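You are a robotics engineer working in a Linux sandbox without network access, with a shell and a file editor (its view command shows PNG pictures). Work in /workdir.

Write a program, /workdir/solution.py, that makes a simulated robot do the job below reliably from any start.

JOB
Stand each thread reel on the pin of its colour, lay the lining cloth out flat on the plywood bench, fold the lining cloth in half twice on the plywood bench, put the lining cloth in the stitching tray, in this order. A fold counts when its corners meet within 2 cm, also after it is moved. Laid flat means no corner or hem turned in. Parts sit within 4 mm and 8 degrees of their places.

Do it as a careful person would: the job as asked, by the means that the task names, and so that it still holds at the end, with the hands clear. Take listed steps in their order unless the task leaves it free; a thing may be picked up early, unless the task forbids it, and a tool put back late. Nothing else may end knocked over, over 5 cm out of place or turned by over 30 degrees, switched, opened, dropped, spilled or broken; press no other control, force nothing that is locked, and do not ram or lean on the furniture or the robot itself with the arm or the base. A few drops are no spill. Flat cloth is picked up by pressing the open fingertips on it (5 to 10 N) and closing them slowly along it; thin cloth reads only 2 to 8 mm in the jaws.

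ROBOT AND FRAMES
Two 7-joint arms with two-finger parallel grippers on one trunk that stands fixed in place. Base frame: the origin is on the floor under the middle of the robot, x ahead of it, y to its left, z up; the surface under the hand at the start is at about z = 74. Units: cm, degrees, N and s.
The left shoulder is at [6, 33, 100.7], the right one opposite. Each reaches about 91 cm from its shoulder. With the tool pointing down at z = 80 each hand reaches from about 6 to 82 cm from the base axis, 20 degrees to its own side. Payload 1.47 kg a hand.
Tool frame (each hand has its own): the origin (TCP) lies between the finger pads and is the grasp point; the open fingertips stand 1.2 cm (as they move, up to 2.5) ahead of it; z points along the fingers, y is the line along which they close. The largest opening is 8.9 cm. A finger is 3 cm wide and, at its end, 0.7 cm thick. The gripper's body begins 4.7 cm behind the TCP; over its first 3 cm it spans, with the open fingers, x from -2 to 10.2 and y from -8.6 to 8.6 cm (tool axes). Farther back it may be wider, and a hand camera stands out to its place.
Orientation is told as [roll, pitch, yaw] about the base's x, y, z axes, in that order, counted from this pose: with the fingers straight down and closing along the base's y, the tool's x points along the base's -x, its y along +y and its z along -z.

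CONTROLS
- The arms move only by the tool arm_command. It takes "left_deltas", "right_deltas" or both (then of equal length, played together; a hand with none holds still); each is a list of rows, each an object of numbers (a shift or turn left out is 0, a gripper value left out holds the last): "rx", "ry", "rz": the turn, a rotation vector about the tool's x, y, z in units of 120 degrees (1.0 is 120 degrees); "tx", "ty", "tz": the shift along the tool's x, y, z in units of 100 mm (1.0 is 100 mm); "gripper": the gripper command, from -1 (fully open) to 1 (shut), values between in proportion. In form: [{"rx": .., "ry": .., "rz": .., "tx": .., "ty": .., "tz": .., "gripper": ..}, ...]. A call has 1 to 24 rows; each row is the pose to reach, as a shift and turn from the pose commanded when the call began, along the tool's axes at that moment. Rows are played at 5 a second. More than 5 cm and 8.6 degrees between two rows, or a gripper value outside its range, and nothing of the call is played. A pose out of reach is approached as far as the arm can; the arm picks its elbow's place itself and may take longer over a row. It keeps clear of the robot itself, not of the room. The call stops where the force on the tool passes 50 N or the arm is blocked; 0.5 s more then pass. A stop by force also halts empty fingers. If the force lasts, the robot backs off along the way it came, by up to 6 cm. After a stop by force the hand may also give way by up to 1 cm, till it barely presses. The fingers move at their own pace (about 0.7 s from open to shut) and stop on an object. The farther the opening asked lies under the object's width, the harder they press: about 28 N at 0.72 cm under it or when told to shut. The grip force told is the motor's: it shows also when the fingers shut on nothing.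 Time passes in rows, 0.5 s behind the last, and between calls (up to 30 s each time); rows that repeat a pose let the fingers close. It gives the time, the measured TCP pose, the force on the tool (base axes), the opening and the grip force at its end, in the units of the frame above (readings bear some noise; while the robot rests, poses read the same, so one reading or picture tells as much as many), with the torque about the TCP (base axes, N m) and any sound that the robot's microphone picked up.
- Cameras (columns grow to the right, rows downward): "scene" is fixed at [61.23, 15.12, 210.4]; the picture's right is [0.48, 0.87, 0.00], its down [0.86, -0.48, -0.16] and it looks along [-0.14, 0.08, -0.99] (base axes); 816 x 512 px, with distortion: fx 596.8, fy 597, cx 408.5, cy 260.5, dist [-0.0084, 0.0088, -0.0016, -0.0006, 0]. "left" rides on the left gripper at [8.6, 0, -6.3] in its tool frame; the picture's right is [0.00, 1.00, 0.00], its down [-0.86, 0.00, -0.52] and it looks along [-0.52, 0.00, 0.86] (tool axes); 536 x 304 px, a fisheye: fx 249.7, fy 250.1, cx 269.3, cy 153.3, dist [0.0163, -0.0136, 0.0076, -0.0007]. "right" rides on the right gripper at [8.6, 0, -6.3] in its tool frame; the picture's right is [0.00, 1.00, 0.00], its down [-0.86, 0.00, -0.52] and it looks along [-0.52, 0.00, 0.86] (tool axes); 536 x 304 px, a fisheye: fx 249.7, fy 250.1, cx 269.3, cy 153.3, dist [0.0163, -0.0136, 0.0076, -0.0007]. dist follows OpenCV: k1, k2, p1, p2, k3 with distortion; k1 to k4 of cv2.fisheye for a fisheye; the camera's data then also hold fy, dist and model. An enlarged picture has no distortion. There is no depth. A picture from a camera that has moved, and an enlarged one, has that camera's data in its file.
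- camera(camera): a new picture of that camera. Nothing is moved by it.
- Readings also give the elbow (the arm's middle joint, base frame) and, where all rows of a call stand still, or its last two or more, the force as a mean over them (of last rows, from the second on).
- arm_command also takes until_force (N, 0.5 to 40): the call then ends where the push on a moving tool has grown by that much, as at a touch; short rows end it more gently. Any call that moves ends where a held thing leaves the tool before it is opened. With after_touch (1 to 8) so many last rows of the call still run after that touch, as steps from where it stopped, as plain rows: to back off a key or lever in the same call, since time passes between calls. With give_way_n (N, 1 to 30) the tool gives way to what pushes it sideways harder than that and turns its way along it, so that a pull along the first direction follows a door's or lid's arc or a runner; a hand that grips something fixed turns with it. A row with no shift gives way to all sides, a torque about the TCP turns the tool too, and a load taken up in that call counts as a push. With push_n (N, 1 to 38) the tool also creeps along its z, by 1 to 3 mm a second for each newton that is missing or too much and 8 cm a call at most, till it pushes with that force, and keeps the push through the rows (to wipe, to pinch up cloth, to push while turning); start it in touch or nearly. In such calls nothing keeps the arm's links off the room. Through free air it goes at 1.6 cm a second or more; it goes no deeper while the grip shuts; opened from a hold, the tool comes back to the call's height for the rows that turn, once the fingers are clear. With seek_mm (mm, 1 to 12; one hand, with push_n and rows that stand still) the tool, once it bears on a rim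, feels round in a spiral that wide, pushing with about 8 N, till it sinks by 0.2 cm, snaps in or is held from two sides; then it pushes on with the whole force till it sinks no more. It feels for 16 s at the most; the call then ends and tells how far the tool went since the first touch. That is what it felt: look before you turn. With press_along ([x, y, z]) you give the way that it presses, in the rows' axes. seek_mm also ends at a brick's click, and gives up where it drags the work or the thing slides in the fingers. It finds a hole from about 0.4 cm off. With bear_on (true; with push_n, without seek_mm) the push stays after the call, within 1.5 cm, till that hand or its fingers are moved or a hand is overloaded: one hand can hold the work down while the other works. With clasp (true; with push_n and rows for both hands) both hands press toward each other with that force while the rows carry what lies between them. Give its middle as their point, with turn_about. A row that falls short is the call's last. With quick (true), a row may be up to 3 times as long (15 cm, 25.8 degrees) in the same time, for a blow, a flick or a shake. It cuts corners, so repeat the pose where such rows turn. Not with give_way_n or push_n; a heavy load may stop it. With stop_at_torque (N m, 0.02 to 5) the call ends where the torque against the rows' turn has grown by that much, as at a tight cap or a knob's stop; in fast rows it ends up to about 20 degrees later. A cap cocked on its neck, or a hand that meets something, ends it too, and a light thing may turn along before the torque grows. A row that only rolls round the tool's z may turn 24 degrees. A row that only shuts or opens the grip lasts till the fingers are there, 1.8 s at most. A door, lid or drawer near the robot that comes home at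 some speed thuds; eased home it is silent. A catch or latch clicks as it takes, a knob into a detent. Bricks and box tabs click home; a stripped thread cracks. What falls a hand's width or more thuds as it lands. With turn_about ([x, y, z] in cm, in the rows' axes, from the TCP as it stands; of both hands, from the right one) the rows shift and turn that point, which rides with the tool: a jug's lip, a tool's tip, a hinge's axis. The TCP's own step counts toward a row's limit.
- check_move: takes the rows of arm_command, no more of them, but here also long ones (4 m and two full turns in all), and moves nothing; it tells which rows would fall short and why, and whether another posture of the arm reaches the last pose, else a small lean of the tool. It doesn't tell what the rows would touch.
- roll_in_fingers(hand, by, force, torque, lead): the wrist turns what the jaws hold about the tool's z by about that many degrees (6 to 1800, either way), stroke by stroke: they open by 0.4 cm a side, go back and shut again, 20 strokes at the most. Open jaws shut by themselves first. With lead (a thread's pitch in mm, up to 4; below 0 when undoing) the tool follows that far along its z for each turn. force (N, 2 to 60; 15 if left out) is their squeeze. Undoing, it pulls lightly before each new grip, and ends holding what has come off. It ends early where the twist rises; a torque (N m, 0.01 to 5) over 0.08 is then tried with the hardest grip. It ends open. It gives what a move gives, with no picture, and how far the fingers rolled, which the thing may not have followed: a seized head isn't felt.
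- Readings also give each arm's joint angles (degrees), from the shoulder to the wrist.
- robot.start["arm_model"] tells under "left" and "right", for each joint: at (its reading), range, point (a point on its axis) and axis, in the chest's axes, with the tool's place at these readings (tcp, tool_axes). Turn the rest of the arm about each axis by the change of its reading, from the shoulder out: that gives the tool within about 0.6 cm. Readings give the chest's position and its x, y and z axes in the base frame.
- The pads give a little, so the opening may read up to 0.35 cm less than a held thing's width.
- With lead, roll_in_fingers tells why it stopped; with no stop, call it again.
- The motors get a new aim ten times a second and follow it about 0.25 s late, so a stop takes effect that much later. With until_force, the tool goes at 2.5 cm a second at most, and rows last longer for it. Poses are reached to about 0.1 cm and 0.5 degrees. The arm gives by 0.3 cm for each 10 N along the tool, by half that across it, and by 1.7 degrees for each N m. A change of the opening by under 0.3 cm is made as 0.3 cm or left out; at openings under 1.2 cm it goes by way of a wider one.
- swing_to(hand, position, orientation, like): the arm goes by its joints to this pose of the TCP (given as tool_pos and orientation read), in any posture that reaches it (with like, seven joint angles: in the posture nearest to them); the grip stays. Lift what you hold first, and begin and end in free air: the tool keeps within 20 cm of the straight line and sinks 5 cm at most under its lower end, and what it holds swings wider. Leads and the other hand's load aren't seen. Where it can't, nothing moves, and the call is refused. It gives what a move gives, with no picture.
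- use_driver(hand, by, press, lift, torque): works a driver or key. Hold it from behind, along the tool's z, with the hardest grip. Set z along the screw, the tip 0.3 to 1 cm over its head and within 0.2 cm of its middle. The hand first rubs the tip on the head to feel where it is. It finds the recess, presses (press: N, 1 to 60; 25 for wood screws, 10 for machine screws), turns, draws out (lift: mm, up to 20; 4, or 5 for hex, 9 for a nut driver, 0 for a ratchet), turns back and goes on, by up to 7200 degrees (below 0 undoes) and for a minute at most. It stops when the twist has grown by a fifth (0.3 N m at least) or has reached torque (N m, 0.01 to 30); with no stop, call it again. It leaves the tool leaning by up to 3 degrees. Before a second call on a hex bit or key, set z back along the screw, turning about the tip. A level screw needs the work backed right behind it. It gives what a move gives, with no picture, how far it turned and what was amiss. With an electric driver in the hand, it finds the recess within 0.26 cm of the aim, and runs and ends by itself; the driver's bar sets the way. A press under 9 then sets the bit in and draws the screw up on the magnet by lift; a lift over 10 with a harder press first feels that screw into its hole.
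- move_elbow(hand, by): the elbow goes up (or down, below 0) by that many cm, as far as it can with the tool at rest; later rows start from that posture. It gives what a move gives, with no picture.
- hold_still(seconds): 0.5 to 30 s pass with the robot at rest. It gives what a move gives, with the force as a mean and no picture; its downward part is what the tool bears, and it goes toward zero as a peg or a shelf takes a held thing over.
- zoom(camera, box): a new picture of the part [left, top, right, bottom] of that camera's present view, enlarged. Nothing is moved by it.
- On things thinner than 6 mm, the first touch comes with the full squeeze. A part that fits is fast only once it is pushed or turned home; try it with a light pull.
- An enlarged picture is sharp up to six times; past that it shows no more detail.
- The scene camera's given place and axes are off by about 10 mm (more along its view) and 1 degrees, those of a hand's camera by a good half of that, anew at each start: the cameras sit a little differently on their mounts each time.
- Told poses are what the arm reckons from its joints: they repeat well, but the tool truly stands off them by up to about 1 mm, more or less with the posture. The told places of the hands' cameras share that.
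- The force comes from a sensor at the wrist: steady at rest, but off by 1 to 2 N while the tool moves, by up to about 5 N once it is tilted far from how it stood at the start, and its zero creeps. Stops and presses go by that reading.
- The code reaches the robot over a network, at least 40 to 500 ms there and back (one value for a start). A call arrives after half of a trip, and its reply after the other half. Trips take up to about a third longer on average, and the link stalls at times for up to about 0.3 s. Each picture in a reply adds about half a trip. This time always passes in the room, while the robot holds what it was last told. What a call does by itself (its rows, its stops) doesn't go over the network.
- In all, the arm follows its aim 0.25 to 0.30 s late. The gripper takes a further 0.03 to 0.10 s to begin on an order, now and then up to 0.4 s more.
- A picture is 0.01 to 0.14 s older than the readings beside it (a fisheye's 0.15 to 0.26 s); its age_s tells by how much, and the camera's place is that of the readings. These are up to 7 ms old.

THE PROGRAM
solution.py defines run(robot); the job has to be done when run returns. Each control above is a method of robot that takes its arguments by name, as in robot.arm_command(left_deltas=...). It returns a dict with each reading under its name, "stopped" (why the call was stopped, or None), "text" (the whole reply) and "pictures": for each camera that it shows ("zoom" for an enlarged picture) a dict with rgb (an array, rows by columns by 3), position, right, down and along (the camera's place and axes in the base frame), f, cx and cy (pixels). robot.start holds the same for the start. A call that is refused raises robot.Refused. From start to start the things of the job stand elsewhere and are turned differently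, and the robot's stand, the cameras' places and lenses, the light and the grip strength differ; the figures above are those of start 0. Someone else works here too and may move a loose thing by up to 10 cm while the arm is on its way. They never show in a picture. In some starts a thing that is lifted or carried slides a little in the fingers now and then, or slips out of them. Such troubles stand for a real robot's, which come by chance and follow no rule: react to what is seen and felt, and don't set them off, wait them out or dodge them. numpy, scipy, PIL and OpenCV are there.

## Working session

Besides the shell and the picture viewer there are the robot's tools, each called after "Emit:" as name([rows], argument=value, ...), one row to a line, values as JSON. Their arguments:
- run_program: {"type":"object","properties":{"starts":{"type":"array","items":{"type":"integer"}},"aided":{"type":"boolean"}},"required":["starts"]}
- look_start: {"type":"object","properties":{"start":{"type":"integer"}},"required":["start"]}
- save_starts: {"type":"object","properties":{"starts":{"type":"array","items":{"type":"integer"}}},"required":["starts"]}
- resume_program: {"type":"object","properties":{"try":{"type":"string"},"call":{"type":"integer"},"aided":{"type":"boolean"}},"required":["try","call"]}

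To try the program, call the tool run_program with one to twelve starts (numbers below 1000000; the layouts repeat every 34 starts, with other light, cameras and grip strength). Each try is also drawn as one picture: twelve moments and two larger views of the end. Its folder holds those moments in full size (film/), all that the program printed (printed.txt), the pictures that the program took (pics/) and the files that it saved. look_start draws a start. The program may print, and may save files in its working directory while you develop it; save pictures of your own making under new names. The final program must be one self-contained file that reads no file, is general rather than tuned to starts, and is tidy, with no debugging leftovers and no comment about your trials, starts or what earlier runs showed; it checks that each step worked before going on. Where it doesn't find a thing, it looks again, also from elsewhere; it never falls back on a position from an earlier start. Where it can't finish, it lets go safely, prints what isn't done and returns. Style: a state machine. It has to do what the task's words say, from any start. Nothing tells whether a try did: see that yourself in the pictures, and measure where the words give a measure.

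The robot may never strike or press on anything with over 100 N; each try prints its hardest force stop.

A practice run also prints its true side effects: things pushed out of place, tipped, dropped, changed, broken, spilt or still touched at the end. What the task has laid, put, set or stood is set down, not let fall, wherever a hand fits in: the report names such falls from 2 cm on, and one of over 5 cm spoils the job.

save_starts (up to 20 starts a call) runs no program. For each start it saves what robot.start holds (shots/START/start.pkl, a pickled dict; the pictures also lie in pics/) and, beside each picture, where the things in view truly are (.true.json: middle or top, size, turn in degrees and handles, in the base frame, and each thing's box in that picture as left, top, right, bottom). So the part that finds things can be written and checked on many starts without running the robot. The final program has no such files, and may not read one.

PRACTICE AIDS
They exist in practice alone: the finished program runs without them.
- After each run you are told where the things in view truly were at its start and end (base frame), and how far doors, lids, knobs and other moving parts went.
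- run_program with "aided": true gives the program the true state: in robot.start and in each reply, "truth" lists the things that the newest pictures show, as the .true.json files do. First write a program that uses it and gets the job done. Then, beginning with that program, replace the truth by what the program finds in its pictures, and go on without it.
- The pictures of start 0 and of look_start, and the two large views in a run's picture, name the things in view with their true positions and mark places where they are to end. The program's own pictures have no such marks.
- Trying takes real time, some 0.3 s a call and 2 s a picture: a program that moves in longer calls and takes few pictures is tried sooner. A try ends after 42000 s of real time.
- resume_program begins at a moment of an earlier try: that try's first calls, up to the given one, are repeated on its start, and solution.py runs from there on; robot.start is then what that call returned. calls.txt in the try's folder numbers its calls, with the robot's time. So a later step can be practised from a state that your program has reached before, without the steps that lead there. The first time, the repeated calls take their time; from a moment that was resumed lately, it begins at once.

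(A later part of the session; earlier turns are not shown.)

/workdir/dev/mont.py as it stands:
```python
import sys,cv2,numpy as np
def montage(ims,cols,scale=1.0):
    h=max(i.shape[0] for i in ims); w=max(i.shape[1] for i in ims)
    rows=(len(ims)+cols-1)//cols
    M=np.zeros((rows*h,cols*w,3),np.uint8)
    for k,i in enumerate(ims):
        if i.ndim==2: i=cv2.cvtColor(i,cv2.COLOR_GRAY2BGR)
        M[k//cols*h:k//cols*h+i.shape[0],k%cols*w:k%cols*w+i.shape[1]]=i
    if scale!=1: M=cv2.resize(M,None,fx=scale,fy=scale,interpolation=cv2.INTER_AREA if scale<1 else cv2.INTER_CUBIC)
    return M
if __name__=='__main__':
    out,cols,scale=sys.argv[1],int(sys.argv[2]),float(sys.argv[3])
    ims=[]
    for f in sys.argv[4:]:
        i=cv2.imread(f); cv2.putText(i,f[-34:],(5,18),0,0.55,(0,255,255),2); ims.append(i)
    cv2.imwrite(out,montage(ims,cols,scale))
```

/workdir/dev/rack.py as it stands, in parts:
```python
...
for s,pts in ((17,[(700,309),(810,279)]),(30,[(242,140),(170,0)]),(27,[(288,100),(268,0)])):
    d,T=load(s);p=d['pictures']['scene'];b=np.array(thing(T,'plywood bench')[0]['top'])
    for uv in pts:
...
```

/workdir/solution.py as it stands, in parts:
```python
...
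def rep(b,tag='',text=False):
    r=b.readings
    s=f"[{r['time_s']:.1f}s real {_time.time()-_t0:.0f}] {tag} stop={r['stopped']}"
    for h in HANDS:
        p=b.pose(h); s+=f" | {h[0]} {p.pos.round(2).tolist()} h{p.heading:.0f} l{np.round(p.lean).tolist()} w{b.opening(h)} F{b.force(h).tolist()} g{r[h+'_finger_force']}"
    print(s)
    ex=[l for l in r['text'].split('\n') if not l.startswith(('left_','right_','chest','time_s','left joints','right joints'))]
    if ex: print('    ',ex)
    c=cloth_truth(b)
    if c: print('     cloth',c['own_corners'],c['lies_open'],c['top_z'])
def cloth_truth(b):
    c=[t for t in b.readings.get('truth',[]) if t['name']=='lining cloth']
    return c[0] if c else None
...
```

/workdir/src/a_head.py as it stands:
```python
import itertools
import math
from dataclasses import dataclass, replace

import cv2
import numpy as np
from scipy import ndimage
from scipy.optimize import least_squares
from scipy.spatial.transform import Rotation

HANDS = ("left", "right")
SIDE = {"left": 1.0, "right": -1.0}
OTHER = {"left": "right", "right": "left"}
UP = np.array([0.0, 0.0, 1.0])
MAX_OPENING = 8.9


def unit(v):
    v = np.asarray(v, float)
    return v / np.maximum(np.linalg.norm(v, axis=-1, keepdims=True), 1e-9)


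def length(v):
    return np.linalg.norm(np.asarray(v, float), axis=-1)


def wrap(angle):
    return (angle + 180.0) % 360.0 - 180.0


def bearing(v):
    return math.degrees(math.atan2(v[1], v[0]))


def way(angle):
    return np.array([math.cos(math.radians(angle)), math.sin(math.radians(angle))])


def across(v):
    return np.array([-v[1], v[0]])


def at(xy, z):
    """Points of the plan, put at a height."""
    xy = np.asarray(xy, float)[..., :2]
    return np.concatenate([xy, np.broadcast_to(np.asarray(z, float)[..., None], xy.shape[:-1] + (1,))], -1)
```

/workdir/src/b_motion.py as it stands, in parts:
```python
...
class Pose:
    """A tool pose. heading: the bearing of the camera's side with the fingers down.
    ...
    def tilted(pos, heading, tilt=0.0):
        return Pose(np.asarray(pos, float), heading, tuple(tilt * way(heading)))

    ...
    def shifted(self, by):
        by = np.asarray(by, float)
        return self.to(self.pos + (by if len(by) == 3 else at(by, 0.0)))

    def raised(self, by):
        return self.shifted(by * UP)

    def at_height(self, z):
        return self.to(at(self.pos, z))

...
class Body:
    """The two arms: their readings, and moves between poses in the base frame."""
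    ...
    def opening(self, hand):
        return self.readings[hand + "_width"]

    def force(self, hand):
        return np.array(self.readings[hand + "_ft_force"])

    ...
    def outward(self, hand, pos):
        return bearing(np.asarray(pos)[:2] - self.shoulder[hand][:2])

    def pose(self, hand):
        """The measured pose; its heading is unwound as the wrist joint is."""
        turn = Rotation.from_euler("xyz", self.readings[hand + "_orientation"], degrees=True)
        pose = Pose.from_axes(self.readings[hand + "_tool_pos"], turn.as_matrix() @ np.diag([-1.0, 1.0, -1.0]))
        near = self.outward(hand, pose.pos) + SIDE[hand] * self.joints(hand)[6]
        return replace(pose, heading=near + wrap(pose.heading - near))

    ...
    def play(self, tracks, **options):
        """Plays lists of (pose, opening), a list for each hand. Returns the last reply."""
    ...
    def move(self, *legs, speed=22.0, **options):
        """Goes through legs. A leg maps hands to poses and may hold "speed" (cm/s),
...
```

View /workdir/tmp/a.png

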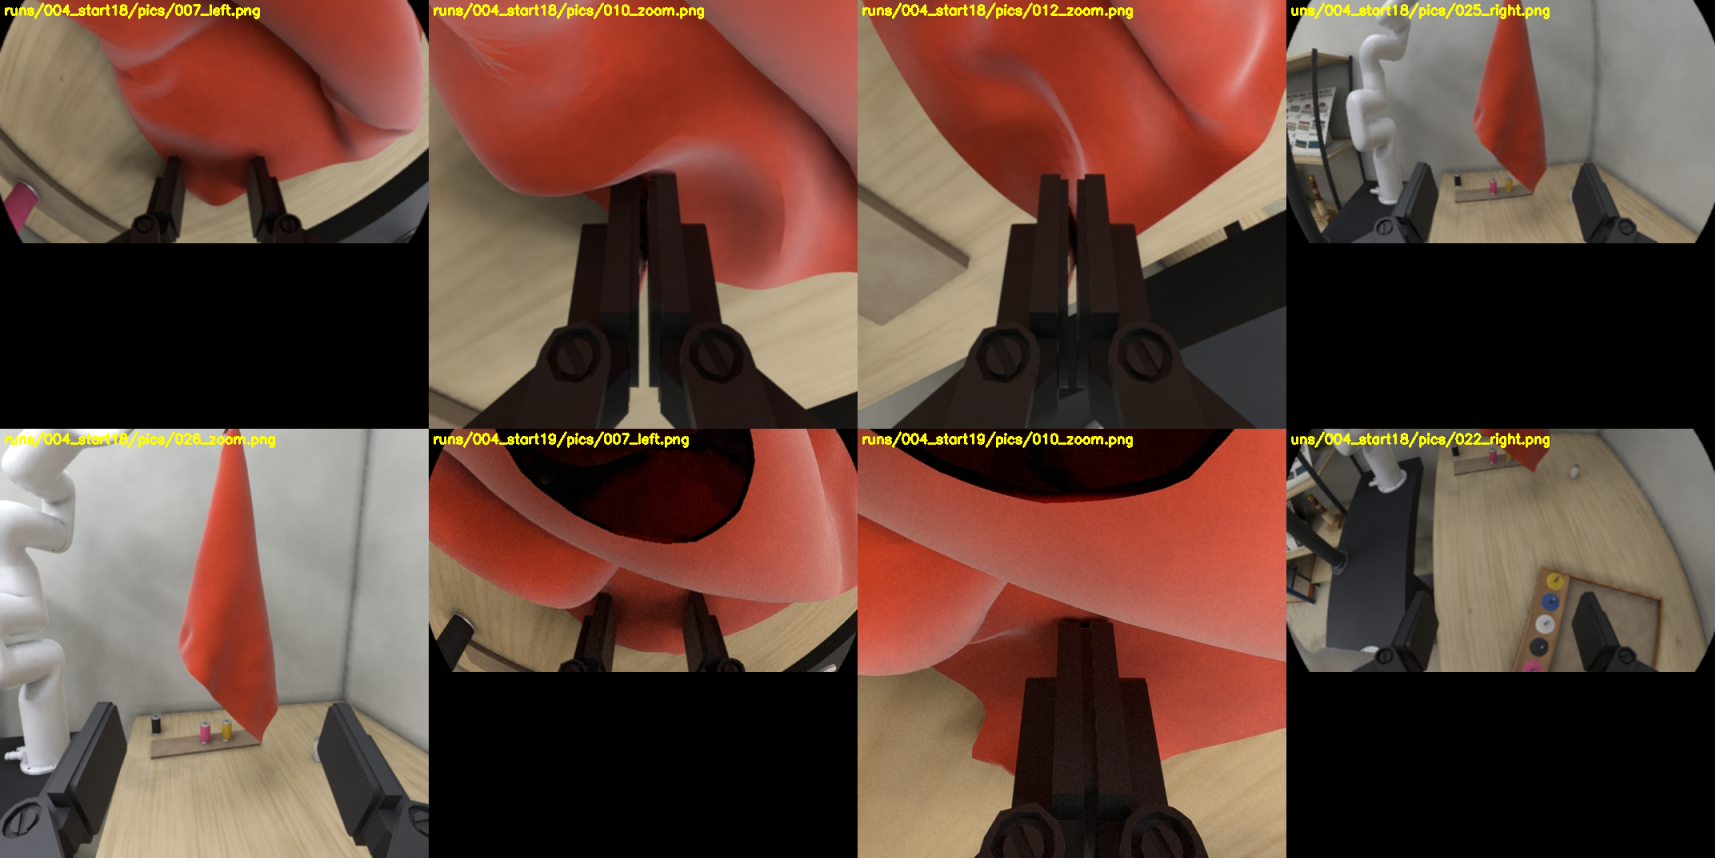

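```bash
cd /workdir && python3 - <<'E'
s=open('dev/mont.py').read()
s=s.replace("    ims=[]\n","    import os\n    if os.path.exists(out): os.remove(out)\n    ims=[]\n").replace("        i=cv2.imread(f); cv2.putText(i,f[-34:],","        if not os.path.exists(f): print('missing',f); continue\n        i=cv2.imread(f); cv2.putText(i,f.replace('runs/','').replace('pics/','').replace('start','s')[:-4],")
open('dev/mont.py','w').write(s)
E
cat > exp/dbg.py <<'E'

import time as _time, json as _json
_t0=_time.time()
_log=open('log.txt','w')
def log(*a): print(*a,file=_log,flush=True)
def rep(b,tag=''):
    r=b.readings
    s=f"[{r['time_s']:.1f}s real {_time.time()-_t0:.0f}] {tag} stop={(r['stopped'] or '')[:70]}"
    for h in HANDS:
        p=b.pose(h); s+=f" | {h[0]} {p.pos.round(2).tolist()} h{p.heading:.0f} l{np.round(p.lean).tolist()} w{b.opening(h)} F{b.force(h).tolist()} E{np.round(r[h+'_elbow']).tolist()}"
    log(s)
    ex=[l for l in r['text'].split('\n') if not l.startswith(('left_','right_','chest','time_s','left joints','right joints','taken','stopped'))]
    if ex: log('    ',ex)
    c=cloth_truth(b)
    if c: log('     cloth',c['own_corners'],c['lies_open'],c['top_z'])
def cloth_truth(b):
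    c=[t for t in b.readings.get('truth',[]) if t['name']=='lining cloth']
    return c[0] if c else None
_jl=open('joints.jsonl','w')
_call=Body.call
def _logged(self,control,**a):
    r=_call(self,control,**a)
    if 'time_s' in r: _jl.write(_json.dumps({'control':control,'args':a,**{k:v for k,v in r.items() if k not in('pictures','text')}})+'\n'); _jl.flush()
    return r
Body.call=_logged
def autolean(b,hand,pos,heading,lim=61.5):
    pos=np.asarray(pos,float); d=pos-b.shoulder[hand]; r=length(d[:2])
    for t in range(0,100,2):
        c,s=way(t)
        if math.hypot(r-24.7*s-7.6*c,d[2]+24.7*c-7.6*s)<lim: break
    return Pose(pos,heading,tuple(t*unit(d[:2])))
def tip_ahead(o): return math.sqrt(5.5**2-(o/2-0.9)**2)-3.0
E
cat > exp/e2.py <<'E'
def pinch(b,h,p,hd,op,n=5,F=7,slide=np.zeros(2)):
    G=autolean(b,h,at(p,77),hd,63)
    b.move({h:G.at_height(90),'open':{h:op}},{h:G.at_height(74.8+tip_ahead(op))})
    b.move({h:G.at_height(73+tip_ahead(op))},speed=2,until_force=4); rep(b,'touch')
    P=b.pose(h)
    b.play({h:[(P,op)]*2+[(P.shifted(slide*(op-o)/2),o) for o in np.linspace(op,0,n+1)[1:]]},push_n=F); rep(b,'pinch')
    b.move({h:b.pose(h).raised(3)},speed=10); rep(b,'lift')
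    b.robot.zoom(camera=h,box=[170,104,370,304])
    return b.opening(h)>0.08
def run(robot):
    b=Body(robot); rep(b,'start')
    b.move({'left':Pose.tilted([45,25,100],60),'right':Pose.tilted([40,-20,100],0)},quick=True,speed=40)
    for h,k in(('left',3),('right',2)):
        for (ins,op,F) in((3,7,7),(3,7,4),(4,8.8,7),(5,8.8,10)):
            c=cloth_truth(b); oc=np.array(c['own_corners']); cen=np.array(c['centre'])
            d=unit((cen-oc[k])[:2]); p=oc[k][:2]+ins*d
            hd=bearing(-d)
            if abs(wrap(hd-b.outward(h,p)))>160: hd=b.outward(h,p)+np.clip(wrap(hd-b.outward(h,p)),-160,160)
            ok=pinch(b,h,p,hd,op,F=F); log('RESULT',h,ins,op,F,ok)
            if ok: break
        if h=='left': b.move({h:b.pose(h).shifted([0,7,3])})
    yc=(b.pose('left').pos[1]+b.pose('right').pos[1])/2-3
    hl,hr=b.pose('left').heading,b.pose('right').heading
    def both(x,z,w): return {'left':autolean(b,'left',[x,yc+w/2,z],115),'right':autolean(b,'right',[x,yc-w/2,z],-115)}
    b.move(both(45,100,26),both(50,122,26)); rep(b,'up')
    b.move(both(50,122,36),speed=2.5,until_force=3); rep(b,'stretch')
    w=length(b.pose('left').pos-b.pose('right').pos)-.5
    robot.camera(camera='scene');robot.camera(camera='left')
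    b.move(dict(both(74,120,w),wait=.6),both(30,77,w)); rep(b,'laid')
    b.move({'open':{'left':6,'right':6}},both(32,90,w+2),both(40,100,w+25)); rep(b,'free')
    robot.camera(camera='scene')
E
cat src/a_head.py src/b_motion.py exp/dbg.py exp/e2.py > solution.py
```

```text
(no output)
```

Emit:
run_program(starts=[19,18,32,14,5,21], aided=true)

```text
start 19: the program crashed; ended at 36 s after 15 calls; force stops 0; side effects: lining is still touched; picture: runs/005_start19/film.png
truly, at the start (base frame, cm): stitching tray middle [56.2, -28.1, 76.7], turned -158.0 degrees; thread reel middle [72.3, 36.4, 76.8], turned -172.0 degrees; thread reel middle [37.9, 36.4, 76.8], turned -149.0 degrees; thread reel middle [47.1, 46.5, 77.7], turned -90.0 degrees; thread reel middle [53.3, 46.5, 77.7], turned -90.0 degrees; thread reel middle [60.7, 38.5, 76.8], turned 6.0 degrees; lining cloth middle [52.6, 15.9, 76.3], its own corners [[57.1, 17.6, 74.0], [59.9, 7.5, 74.1], [42.7, 5.4, 74.1], [46.0, 27.7, 74.1]], 30% lying open; plywood bench top [64.5, 5.7, 74.0], turned -90.0 degrees; stitching tray top [54.9, -24.9, 74.5], turned -158.0 degrees; reel board middle [47.1, 46.5, 74.4], turned -90.0 degrees
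truly, at the end (base frame, cm): stitching tray middle [56.2, -28.1, 76.7], turned -158.0 degrees; thread reel middle [72.3, 36.4, 76.8], turned -172.0 degrees; thread reel middle [37.9, 36.4, 76.8], turned -149.0 degrees; thread reel middle [47.1, 46.5, 77.7], turned -90.0 degrees; thread reel middle [53.3, 46.5, 77.7], turned -90.0 degrees; thread reel middle [60.7, 38.5, 76.8], turned 6.0 degrees; lining cloth middle [50.4, 16.2, 81.9], its own corners [[56.9, 17.2, 74.1], [60.0, 8.7, 74.8], [45.1, 9.3, 89.6], [44.1, 33.2, 90.6]], 29% lying open; plywood bench top [64.5, 5.7, 74.0], turned -90.0 degrees; stitching tray top [54.9, -24.9, 74.5], turned -158.0 degrees; reel board middle [47.1, 46.5, 74.4], turned -90.0 degrees
Traceback (most recent call last):
  File "solution.py", line 235, in run
    b.move(both(45,100,26),both(50,122,26)); rep(b,'up')
    ~~~~~~^^^^^^^^^^^^^^^^^^^^^^^^^^^^^^^^^
  File "solution.py", line 178, in move
    return self.play(tracks, **options)
           ~~~~~~~~~^^^^^^^^^^^^^^^^^^^
  File "solution.py", line 141, in play
    reply = self.call("arm_command", **rows, **options)
  File "solution.py", line 200, in _logged
    r=_call(self,control,**a)
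  File "solution.py", line 109, in call
    reply = getattr(self.robot, control)(**arguments)
Refused: row 1 steps farther than a row can; nothing moved

start 18: the program ran to its end; ended at 39 s after 19 calls; force stops 0; side effects: none; picture: runs/005_start18/film.png
truly, at the start (base frame, cm): stitching tray middle [63.0, -32.4, 76.7], turned 63.0 degrees; thread reel middle [65.7, 44.2, 76.8], turned 161.0 degrees; thread reel middle [74.5, 21.3, 76.8], turned -153.0 degrees; thread reel middle [46.4, 32.8, 77.7], turned -87.0 degrees; thread reel middle [52.6, 33.1, 77.7], turned -87.0 degrees; thread reel middle [32.4, 41.5, 76.8], turned 93.0 degrees; lining cloth middle [48.5, 6.9, 76.3], its own corners [[52.6, 10.3, 74.2], [58.0, 1.7, 74.9], [42.6, -6.4, 74.1], [35.9, 17.3, 74.0]], 27% lying open; plywood bench top [64.5, -4.2, 74.0], turned -90.0 degrees; stitching tray top [66.2, -34.0, 74.5], turned 63.0 degrees; reel board middle [46.4, 32.8, 74.4], turned -87.0 degrees
truly, at the end (base frame, cm): stitching tray middle [63.0, -32.4, 76.7], turned 63.0 degrees; thread reel middle [65.7, 44.2, 76.8], turned 161.0 degrees; thread reel middle [74.5, 21.3, 76.8], turned -153.0 degrees; thread reel middle [46.4, 32.8, 77.7], turned -87.0 degrees; thread reel middle [52.6, 33.1, 77.7], turned -87.0 degrees; thread reel middle [32.4, 41.5, 76.8], turned 93.0 degrees; lining cloth middle [48.5, 9.1, 74.5], its own corners [[66.8, 28.7, 74.3], [70.0, -8.2, 74.1], [28.7, -7.6, 77.1], [28.8, 23.2, 75.8]], 83% lying open; plywood bench top [64.5, -4.2, 74.0], turned -90.0 degrees; stitching tray top [66.2, -34.0, 74.5], turned 63.0 degrees; reel board middle [46.4, 32.8, 74.4], turned -87.0 degrees

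start 32: the program ran to its end; ended at 63 s after 21 calls; force stops 0; side effects: none; picture: runs/005_start32/film.png
truly, at the start (base frame, cm): stitching tray middle [53.0, -10.6, 76.7], turned 7.0 degrees; thread reel middle [38.1, 61.0, 76.8], turned -121.0 degrees; thread reel middle [36.0, 69.9, 76.8], turned 132.0 degrees; thread reel middle [47.3, 54.0, 77.7], turned -86.0 degrees; thread reel middle [53.5, 54.4, 77.7], turned -86.0 degrees; thread reel middle [64.6, 64.7, 76.8], turned -42.0 degrees; lining cloth middle [45.6, 24.1, 76.3], its own corners [[49.5, 28.9, 74.1], [55.7, 19.3, 74.1], [38.7, 12.8, 74.1], [34.6, 36.5, 74.1]], 29% lying open; plywood bench top [64.5, 15.7, 74.0], turned -90.0 degrees; stitching tray top [53.5, -14.0, 74.5], turned 7.0 degrees; reel board middle [47.3, 54.0, 74.4], turned -86.0 degrees
truly, at the end (base frame, cm): stitching tray middle [53.0, -10.6, 76.7], turned 7.0 degrees; thread reel middle [38.1, 61.0, 76.8], turned -121.0 degrees; thread reel middle [36.0, 69.9, 76.8], turned 132.0 degrees; thread reel middle [47.3, 54.0, 77.7], turned -86.0 degrees; thread reel middle [53.5, 54.4, 77.7], turned -86.0 degrees; thread reel middle [64.6, 64.7, 76.8], turned -42.0 degrees; lining cloth middle [44.8, 24.4, 74.9], its own corners [[67.8, 36.9, 74.2], [58.8, 26.4, 74.1], [31.8, 8.3, 74.2], [29.7, 39.6, 74.1]], 52% lying open; plywood bench top [64.5, 15.7, 74.0], turned -90.0 degrees; stitching tray top [53.5, -14.0, 74.5], turned 7.0 degrees; reel board middle [47.3, 54.0, 74.4], turned -86.0 degrees

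start 14: the program ran to its end; ended at 41 s after 19 calls; force stops 0; side effects: none; picture: runs/005_start14/film.png
truly, at the start (base frame, cm): stitching tray middle [71.5, -23.4, 76.7], turned -133.0 degrees; thread reel middle [54.2, 33.7, 76.8], turned -138.0 degrees; thread reel middle [71.9, 31.2, 76.8], turned 104.0 degrees; thread reel middle [43.2, 44.2, 77.7], turned -94.0 degrees; thread reel middle [49.4, 43.8, 77.7], turned -94.0 degrees; thread reel middle [38.8, 54.9, 76.8], turned -135.0 degrees; lining cloth middle [54.2, 18.5, 76.3], its own corners [[57.8, 22.8, 74.1], [64.3, 15.1, 74.5], [49.4, 7.2, 74.1], [44.0, 27.8, 74.1]], 27% lying open; plywood bench top [64.5, 5.7, 74.0], turned -90.0 degrees; stitching tray top [68.9, -21.0, 74.5], turned -133.0 degrees; reel board middle [43.2, 44.2, 74.4], turned -94.0 degrees
truly, at the end (base frame, cm): stitching tray middle [71.5, -23.4, 76.7], turned -133.0 degrees; thread reel middle [54.2, 33.7, 76.8], turned -138.0 degrees; thread reel middle [71.9, 31.2, 76.8], turned 104.0 degrees; thread reel middle [43.2, 44.2, 77.7], turned -94.0 degrees; thread reel middle [49.4, 43.8, 77.7], turned -94.0 degrees; thread reel middle [38.8, 54.9, 76.8], turned -135.0 degrees; lining cloth middle [44.9, 20.9, 74.8], its own corners [[63.4, 36.0, 74.1], [65.1, 4.2, 74.4], [28.1, 2.6, 74.9], [27.7, 37.5, 74.1]], 69% lying open; plywood bench top [64.5, 5.7, 74.0], turned -90.0 degrees; stitching tray top [68.9, -21.0, 74.5], turned -133.0 degrees; reel board middle [43.2, 44.2, 74.4], turned -94.0 degrees

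start 5: the program ran to its end; ended at 47 s after 19 calls; force stops 0; side effects: none; picture: runs/005_start5/film.png
truly, at the start (base frame, cm): stitching tray middle [68.5, -28.2, 76.7], turned 44.0 degrees; thread reel middle [35.5, 30.8, 76.8], turned 74.0 degrees; thread reel middle [36.1, 47.2, 76.8], turned -54.0 degrees; thread reel middle [39.4, 39.8, 77.7], turned -88.0 degrees; thread reel middle [45.6, 40.0, 77.7], turned -88.0 degrees; thread reel middle [61.4, 52.7, 76.8], turned -126.0 degrees; lining cloth middle [45.8, 9.6, 76.3], its own corners [[49.3, 15.0, 74.0], [56.6, 4.3, 74.1], [45.1, 0.0, 74.1], [36.5, 19.4, 74.1]], 27% lying open; plywood bench top [59.5, 0.7, 74.0], turned -90.0 degrees; stitching tray top [70.9, -30.7, 74.5], turned 44.0 degrees; reel board middle [39.4, 39.8, 74.4], turned -88.0 degrees
truly, at the end (base frame, cm): stitching tray middle [68.5, -28.2, 76.7], turned 44.0 degrees; thread reel middle [35.5, 30.8, 76.8], turned 74.0 degrees; thread reel middle [36.1, 47.2, 76.8], turned -54.0 degrees; thread reel middle [39.4, 39.8, 77.7], turned -88.0 degrees; thread reel middle [45.6, 40.0, 77.7], turned -88.0 degrees; thread reel middle [61.4, 52.7, 76.8], turned -126.0 degrees; lining cloth middle [45.9, 12.8, 74.6], its own corners [[58.2, 24.0, 74.1], [68.7, -1.5, 74.1], [28.1, -5.9, 75.4], [27.9, 27.3, 75.1]], 72% lying open; plywood bench top [59.5, 0.7, 74.0], turned -90.0 degrees; stitching tray top [70.9, -30.7, 74.5], turned 44.0 degrees; reel board middle [39.4, 39.8, 74.4], turned -88.0 degrees

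start 21: the program ran to its end; ended at 47 s after 19 calls; force stops 0; side effects: none; picture: runs/005_start21/film.png
truly, at the start (base frame, cm): stitching tray middle [58.9, -24.4, 76.7], turned -49.0 degrees; thread reel middle [40.5, 44.1, 77.7], turned 14.0 degrees; thread reel middle [59.1, 33.7, 76.8], turned 157.0 degrees; thread reel middle [46.6, 45.4, 77.7], turned -87.0 degrees; thread reel middle [52.8, 45.6, 77.7], turned -87.0 degrees; thread reel middle [47.9, 28.3, 76.8], turned -34.0 degrees; lining cloth middle [45.4, 13.6, 76.3], its own corners [[49.5, 18.9, 74.1], [56.8, 10.5, 74.1], [40.1, 7.1, 74.1], [34.6, 24.8, 74.1]], 27% lying open; plywood bench top [64.5, 5.7, 74.0], turned -90.0 degrees; stitching tray top [56.2, -26.7, 74.5], turned -49.0 degrees; reel board middle [46.6, 45.4, 74.4], turned -87.0 degrees
truly, at the end (base frame, cm): stitching tray middle [58.9, -24.4, 76.7], turned -49.0 degrees; thread reel middle [40.5, 44.1, 77.7], turned 14.0 degrees; thread reel middle [59.1, 33.7, 76.8], turned 157.0 degrees; thread reel middle [46.6, 45.4, 77.7], turned -87.0 degrees; thread reel middle [52.8, 45.6, 77.7], turned -87.0 degrees; thread reel middle [47.9, 28.3, 76.8], turned -34.0 degrees; lining cloth middle [43.7, 11.6, 74.6], its own corners [[68.5, 24.0, 74.2], [51.1, 0.2, 74.1], [23.8, -2.3, 73.9], [31.5, 32.1, 74.1]], 69% lying open; plywood bench top [64.5, 5.7, 74.0], turned -90.0 degrees; stitching tray top [56.2, -26.7, 74.5], turned -49.0 degrees; reel board middle [46.6, 45.4, 74.4], turned -87.0 degrees
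```

```bash
cd /workdir; for d in runs/005*; do echo $d; grep -E "RESULT|leant" $d/log.txt; grep -E "stretch" $d/log.txt; tail -2 $d/log.txt | cut -c1-130; done; python3 dev/mont.py tmp/a.png 4 0.55 $(for d in runs/005*; do ls $d/pics/*scene.png | tail -2; done); python3 dev/mont.py tmp/b.png 6 0.5 runs/005*/pics/*zoom.png
```

```text
runs/005_start14
RESULT left 3 7 7 True
RESULT right 3 7 7 True
[30.7s real 231] stretch stop=stopped in row 4 (right hand): the force on the tool changed by as muc | l [49.99, 31.74, 122.02] h115 l[0.0, -0.0] w0.22 F[0.2, -2.0, 0.0] E[12.0, 33.0, 130.0] | r [49.81, 4.5, 122.03] h-115 l[13.0, 11.0] w0.22 F[-0.2, 2.1, -0.5] E[14.0, -24.0, 128.0]
[40.6s real 344] free stop= | l [40.05, 44.2, 100.08] h115 l[-0.0, -0.0] w6.05 F[0.1, -0.2, 0.2] E[-0.0, 31.0, 130.0] | r [40.17, 
     cloth [[63.4, 36.0, 74.1], [65.1, 4.2, 74.4], [28.1, 2.6, 74.9], [27.7, 37.5, 74.1]] 0.69 78.4
runs/005_start18
RESULT left 3 7 7 True
RESULT right 3 7 7 True
[30.5s real 223] stretch stop=stopped in row 4 (left hand): the force on the tool changed by as much | l [49.97, 20.48, 121.89] h115 l[0.0, -0.0] w0.24 F[0.0, -2.3, 0.0] E[13.0, 31.0, 129.0] | r [49.96, -6.78, 121.97] h-115 l[4.0, 3.0] w0.2 F[0.0, 2.5, -0.4] E[15.0, -27.0, 128.0]
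[39.0s real 324] free stop= | l [40.16, 32.82, 99.98] h115 l[-0.0, -0.0] w6.04 F[0.0, 0.5, -0.2] E[-2.0, 34.0, 129.0] | r [40.01, 
     cloth [[66.8, 28.7, 74.3], [70.0, -8.2, 74.1], [28.7, -7.6, 77.1], [28.8, 23.2, 75.8]] 0.83 77.4
runs/005_start19
RESULT left 3 7 7 True
RESULT right 3 7 7 True
     cloth [[57.1, 17.6, 74.0], [59.9, 7.6, 74.1], [37.8, 7.8, 76.9], [45.4, 35.0, 80.5]] 0.27 83.3
RESULT right 3 7 7 True
runs/005_start21
RESULT left 3 7 7 True
RESULT right 3 7 7 True
[35.0s real 233] stretch stop=stopped in row 10 (right hand): the force on the tool changed by as mu | l [50.02, 31.7, 121.94] h115 l[-0.0, -0.0] w1.28 F[-0.2, -2.8, -0.3] E[12.0, 33.0, 130.0] | r [49.94, -0.82, 122.14] h-115 l[10.0, 7.0] w0.24 F[0.4, 2.6, -0.2] E[15.0, -27.0, 128.0]
[45.9s real 346] free stop= | l [40.09, 44.06, 100.11] h115 l[-0.0, -0.0] w5.96 F[-0.2, 0.0, -0.2] E[-1.0, 34.0, 130.0] | r [39.98
     cloth [[68.5, 24.0, 74.2], [51.1, 0.2, 74.1], [23.8, -2.3, 73.9], [31.5, 32.1, 74.1]] 0.69 77.5
runs/005_start32
RESULT left 3 7 7 True
RESULT right 3 7 7 True
[52.4s real 462] stretch stop=stopped in row 3 (left hand): the force on the tool changed by as much | l [50.03, 37.62, 122.09] h114 l[-0.0, -0.0] w0.18 F[-0.1, -6.6, 0.0] E[12.0, 34.0, 130.0] | r [49.41, 13.28, 121.91] h-114 l[17.0, 20.0] w0.18 F[-0.2, 6.4, -0.4] E[13.0, -21.0, 127.0]
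[62.6s real 584] free stop= | l [40.05, 50.11, 99.88] h115 l[-0.0, 0.0] w5.99 F[0.0, -0.1, -0.4] E[4.0, 28.0, 130.0] | r [40.11, 1
     cloth [[67.8, 36.9, 74.2], [58.8, 26.4, 74.1], [31.8, 8.3, 74.2], [29.7, 39.6, 74.1]] 0.52 78.3
runs/005_start5
RESULT left 3 7 7 True
RESULT right 3 7 7 True
[36.9s real 283] stretch stop=stopped in row 5 (left hand): the force on the tool changed by as much | l [49.99, 23.83, 122.02] h115 l[0.0, -0.0] w0.19 F[0.2, -1.7, -0.5] E[12.0, 32.0, 130.0] | r [49.92, -4.13, 122.08] h-115 l[6.0, 4.0] w0.15 F[0.2, 1.6, 0.1] E[16.0, -26.0, 128.0]
[46.5s real 379] free stop= | l [40.13, 35.98, 100.02] h115 l[-0.0, 0.0] w6.01 F[0.2, -0.1, -0.3] E[-2.0, 36.0, 129.0] | r [40.13,
     cloth [[58.2, 24.0, 74.1], [68.7, -1.5, 74.1], [28.1, -5.9, 75.4], [27.9, 27.3, 75.1]] 0.72 78.0
```

```bash
cd /workdir; grep -v cloth runs/005_start32/log.txt | cut -c1-230; cat runs/005_start32/calls.txt | tr '\n' ';'
```

```text
[0.0s real 0] start stop= | l [19.55, 59.03, 102.9] h180 l[0.0, 0.0] w8.88 F[0.0, 0.0, 0.0] E[3.0, 20.0, 127.0] | r [39.08, -2.58, 109.97] h180 l[0.0, 0.0] w8.88 F[0.0, 0.0, 0.0] E[8.0, -31.0, 130.0]
[7.8s real 23] touch stop=stopped in row 4 (left hand): the force on the tool changed by as much | l [36.67, 34.34, 75.96] h132 l[-0.0, 0.0] w6.99 F[-0.6, 0.3, 3.0] E[10.0, 31.0, 130.0] | r [40.0, -20.01, 99.97] h0 l[-0.0, 0.0] w8
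[16.2s real 81] pinch stop= | l [36.65, 34.38, 76.6] h132 l[0.0, 0.0] w0.33 F[0.3, 0.6, 3.8] E[9.0, 30.0, 130.0] | r [40.0, -20.0, 99.97] h0 l[-0.0, 0.0] w8.88 F[0.1, -0.3, 0.1] E[-0.0, -33.0, 130.0]
[18.0s real 94] lift stop= | l [36.6, 34.4, 79.45] h132 l[0.0, 0.0] w0.18 F[0.4, -0.5, -0.2] E[6.0, 27.0, 130.0] | r [40.01, -20.0, 99.97] h0 l[-0.0, 0.0] w8.88 F[-0.3, -0.1, -0.3] E[-0.0, -33.0, 130.0]
RESULT left 3 7 7 True
[29.3s real 185] touch stop=stopped in row 4 (right hand): the force on the tool changed by as muc | l [36.61, 41.37, 82.42] h132 l[0.0, 0.0] w0.18 F[0.1, -0.4, 0.5] E[6.0, 27.0, 130.0] | r [36.99, 15.86, 76.03] h217 l[-0.0, 0.0] 
[37.5s real 272] pinch stop= | l [36.61, 41.36, 82.42] h132 l[0.0, 0.0] w0.18 F[0.2, -0.5, 0.2] E[6.0, 27.0, 130.0] | r [37.13, 15.94, 76.65] h218 l[0.0, 0.0] w0.41 F[0.2, -1.0, 7.0] E[22.0, -18.0, 121.0]
[39.2s real 294] lift stop= | l [36.61, 41.37, 82.42] h132 l[0.0, 0.0] w0.18 F[-0.1, -0.5, 0.2] E[6.0, 27.0, 130.0] | r [37.02, 15.78, 79.11] h218 l[0.0, 0.0] w0.18 F[-0.3, 0.0, 0.0] E[22.0, -19.0, 122.0]
RESULT right 3 7 7 True
[51.1s real 445] up stop= | l [50.09, 37.93, 122.02] h114 l[-0.0, -0.0] w0.18 F[0.4, -11.1, 0.4] E[12.0, 34.0, 130.0] | r [49.72, 13.14, 121.79] h-115 l[18.0, 19.0] w0.18 F[-0.4, 10.5, 0.0] E[13.0, -21.0, 127.0]
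[52.4s real 462] stretch stop=stopped in row 3 (left hand): the force on the tool changed by as much | l [50.03, 37.62, 122.09] h114 l[-0.0, -0.0] w0.18 F[-0.1, -6.6, 0.0] E[12.0, 34.0, 130.0] | r [49.41, 13.28, 121.91] h-114 l[17
[58.8s real 559] laid stop= | l [30.1, 38.19, 76.92] h116 l[0.0, 1.0] w0.18 F[0.6, -1.2, 2.5] E[4.0, 27.0, 130.0] | r [30.36, 13.2, 77.03] h-116 l[0.0, -0.0] w0.22 F[0.4, 0.9, 2.0] E[8.0, -14.0, 124.0]
[62.6s real 584] free stop= | l [40.05, 50.11, 99.88] h115 l[-0.0, 0.0] w5.99 F[0.0, -0.1, -0.4] E[4.0, 28.0, 130.0] | r [40.11, 1.32, 99.89] h-115 l[-0.0, -0.0] w5.99 F[-0.4, 0.0, -0.1] E[10.0, -28.0, 130.0]
1 2.7 s arm_command;2 6.3 s arm_command;3 7.8 s arm_command;4 16.2 s arm_command;5 18.0 s arm_command;6 18.2 s zoom;7 19.6 s arm_command;8 25.3 s arm_command;9 27.7 s arm_command;10 29.3 s arm_command;11 37.5 s arm_command;12 39.2 s arm_command;13 39.5 s zoom;14 45.3 s arm_command;15 51.1 s arm_command;16 52.4 s arm_command;17 52.7 s camera;18 53.1 s camera;19 58.8 s arm_command;20 62.6 s arm_command;21 62.9 s camera;
```

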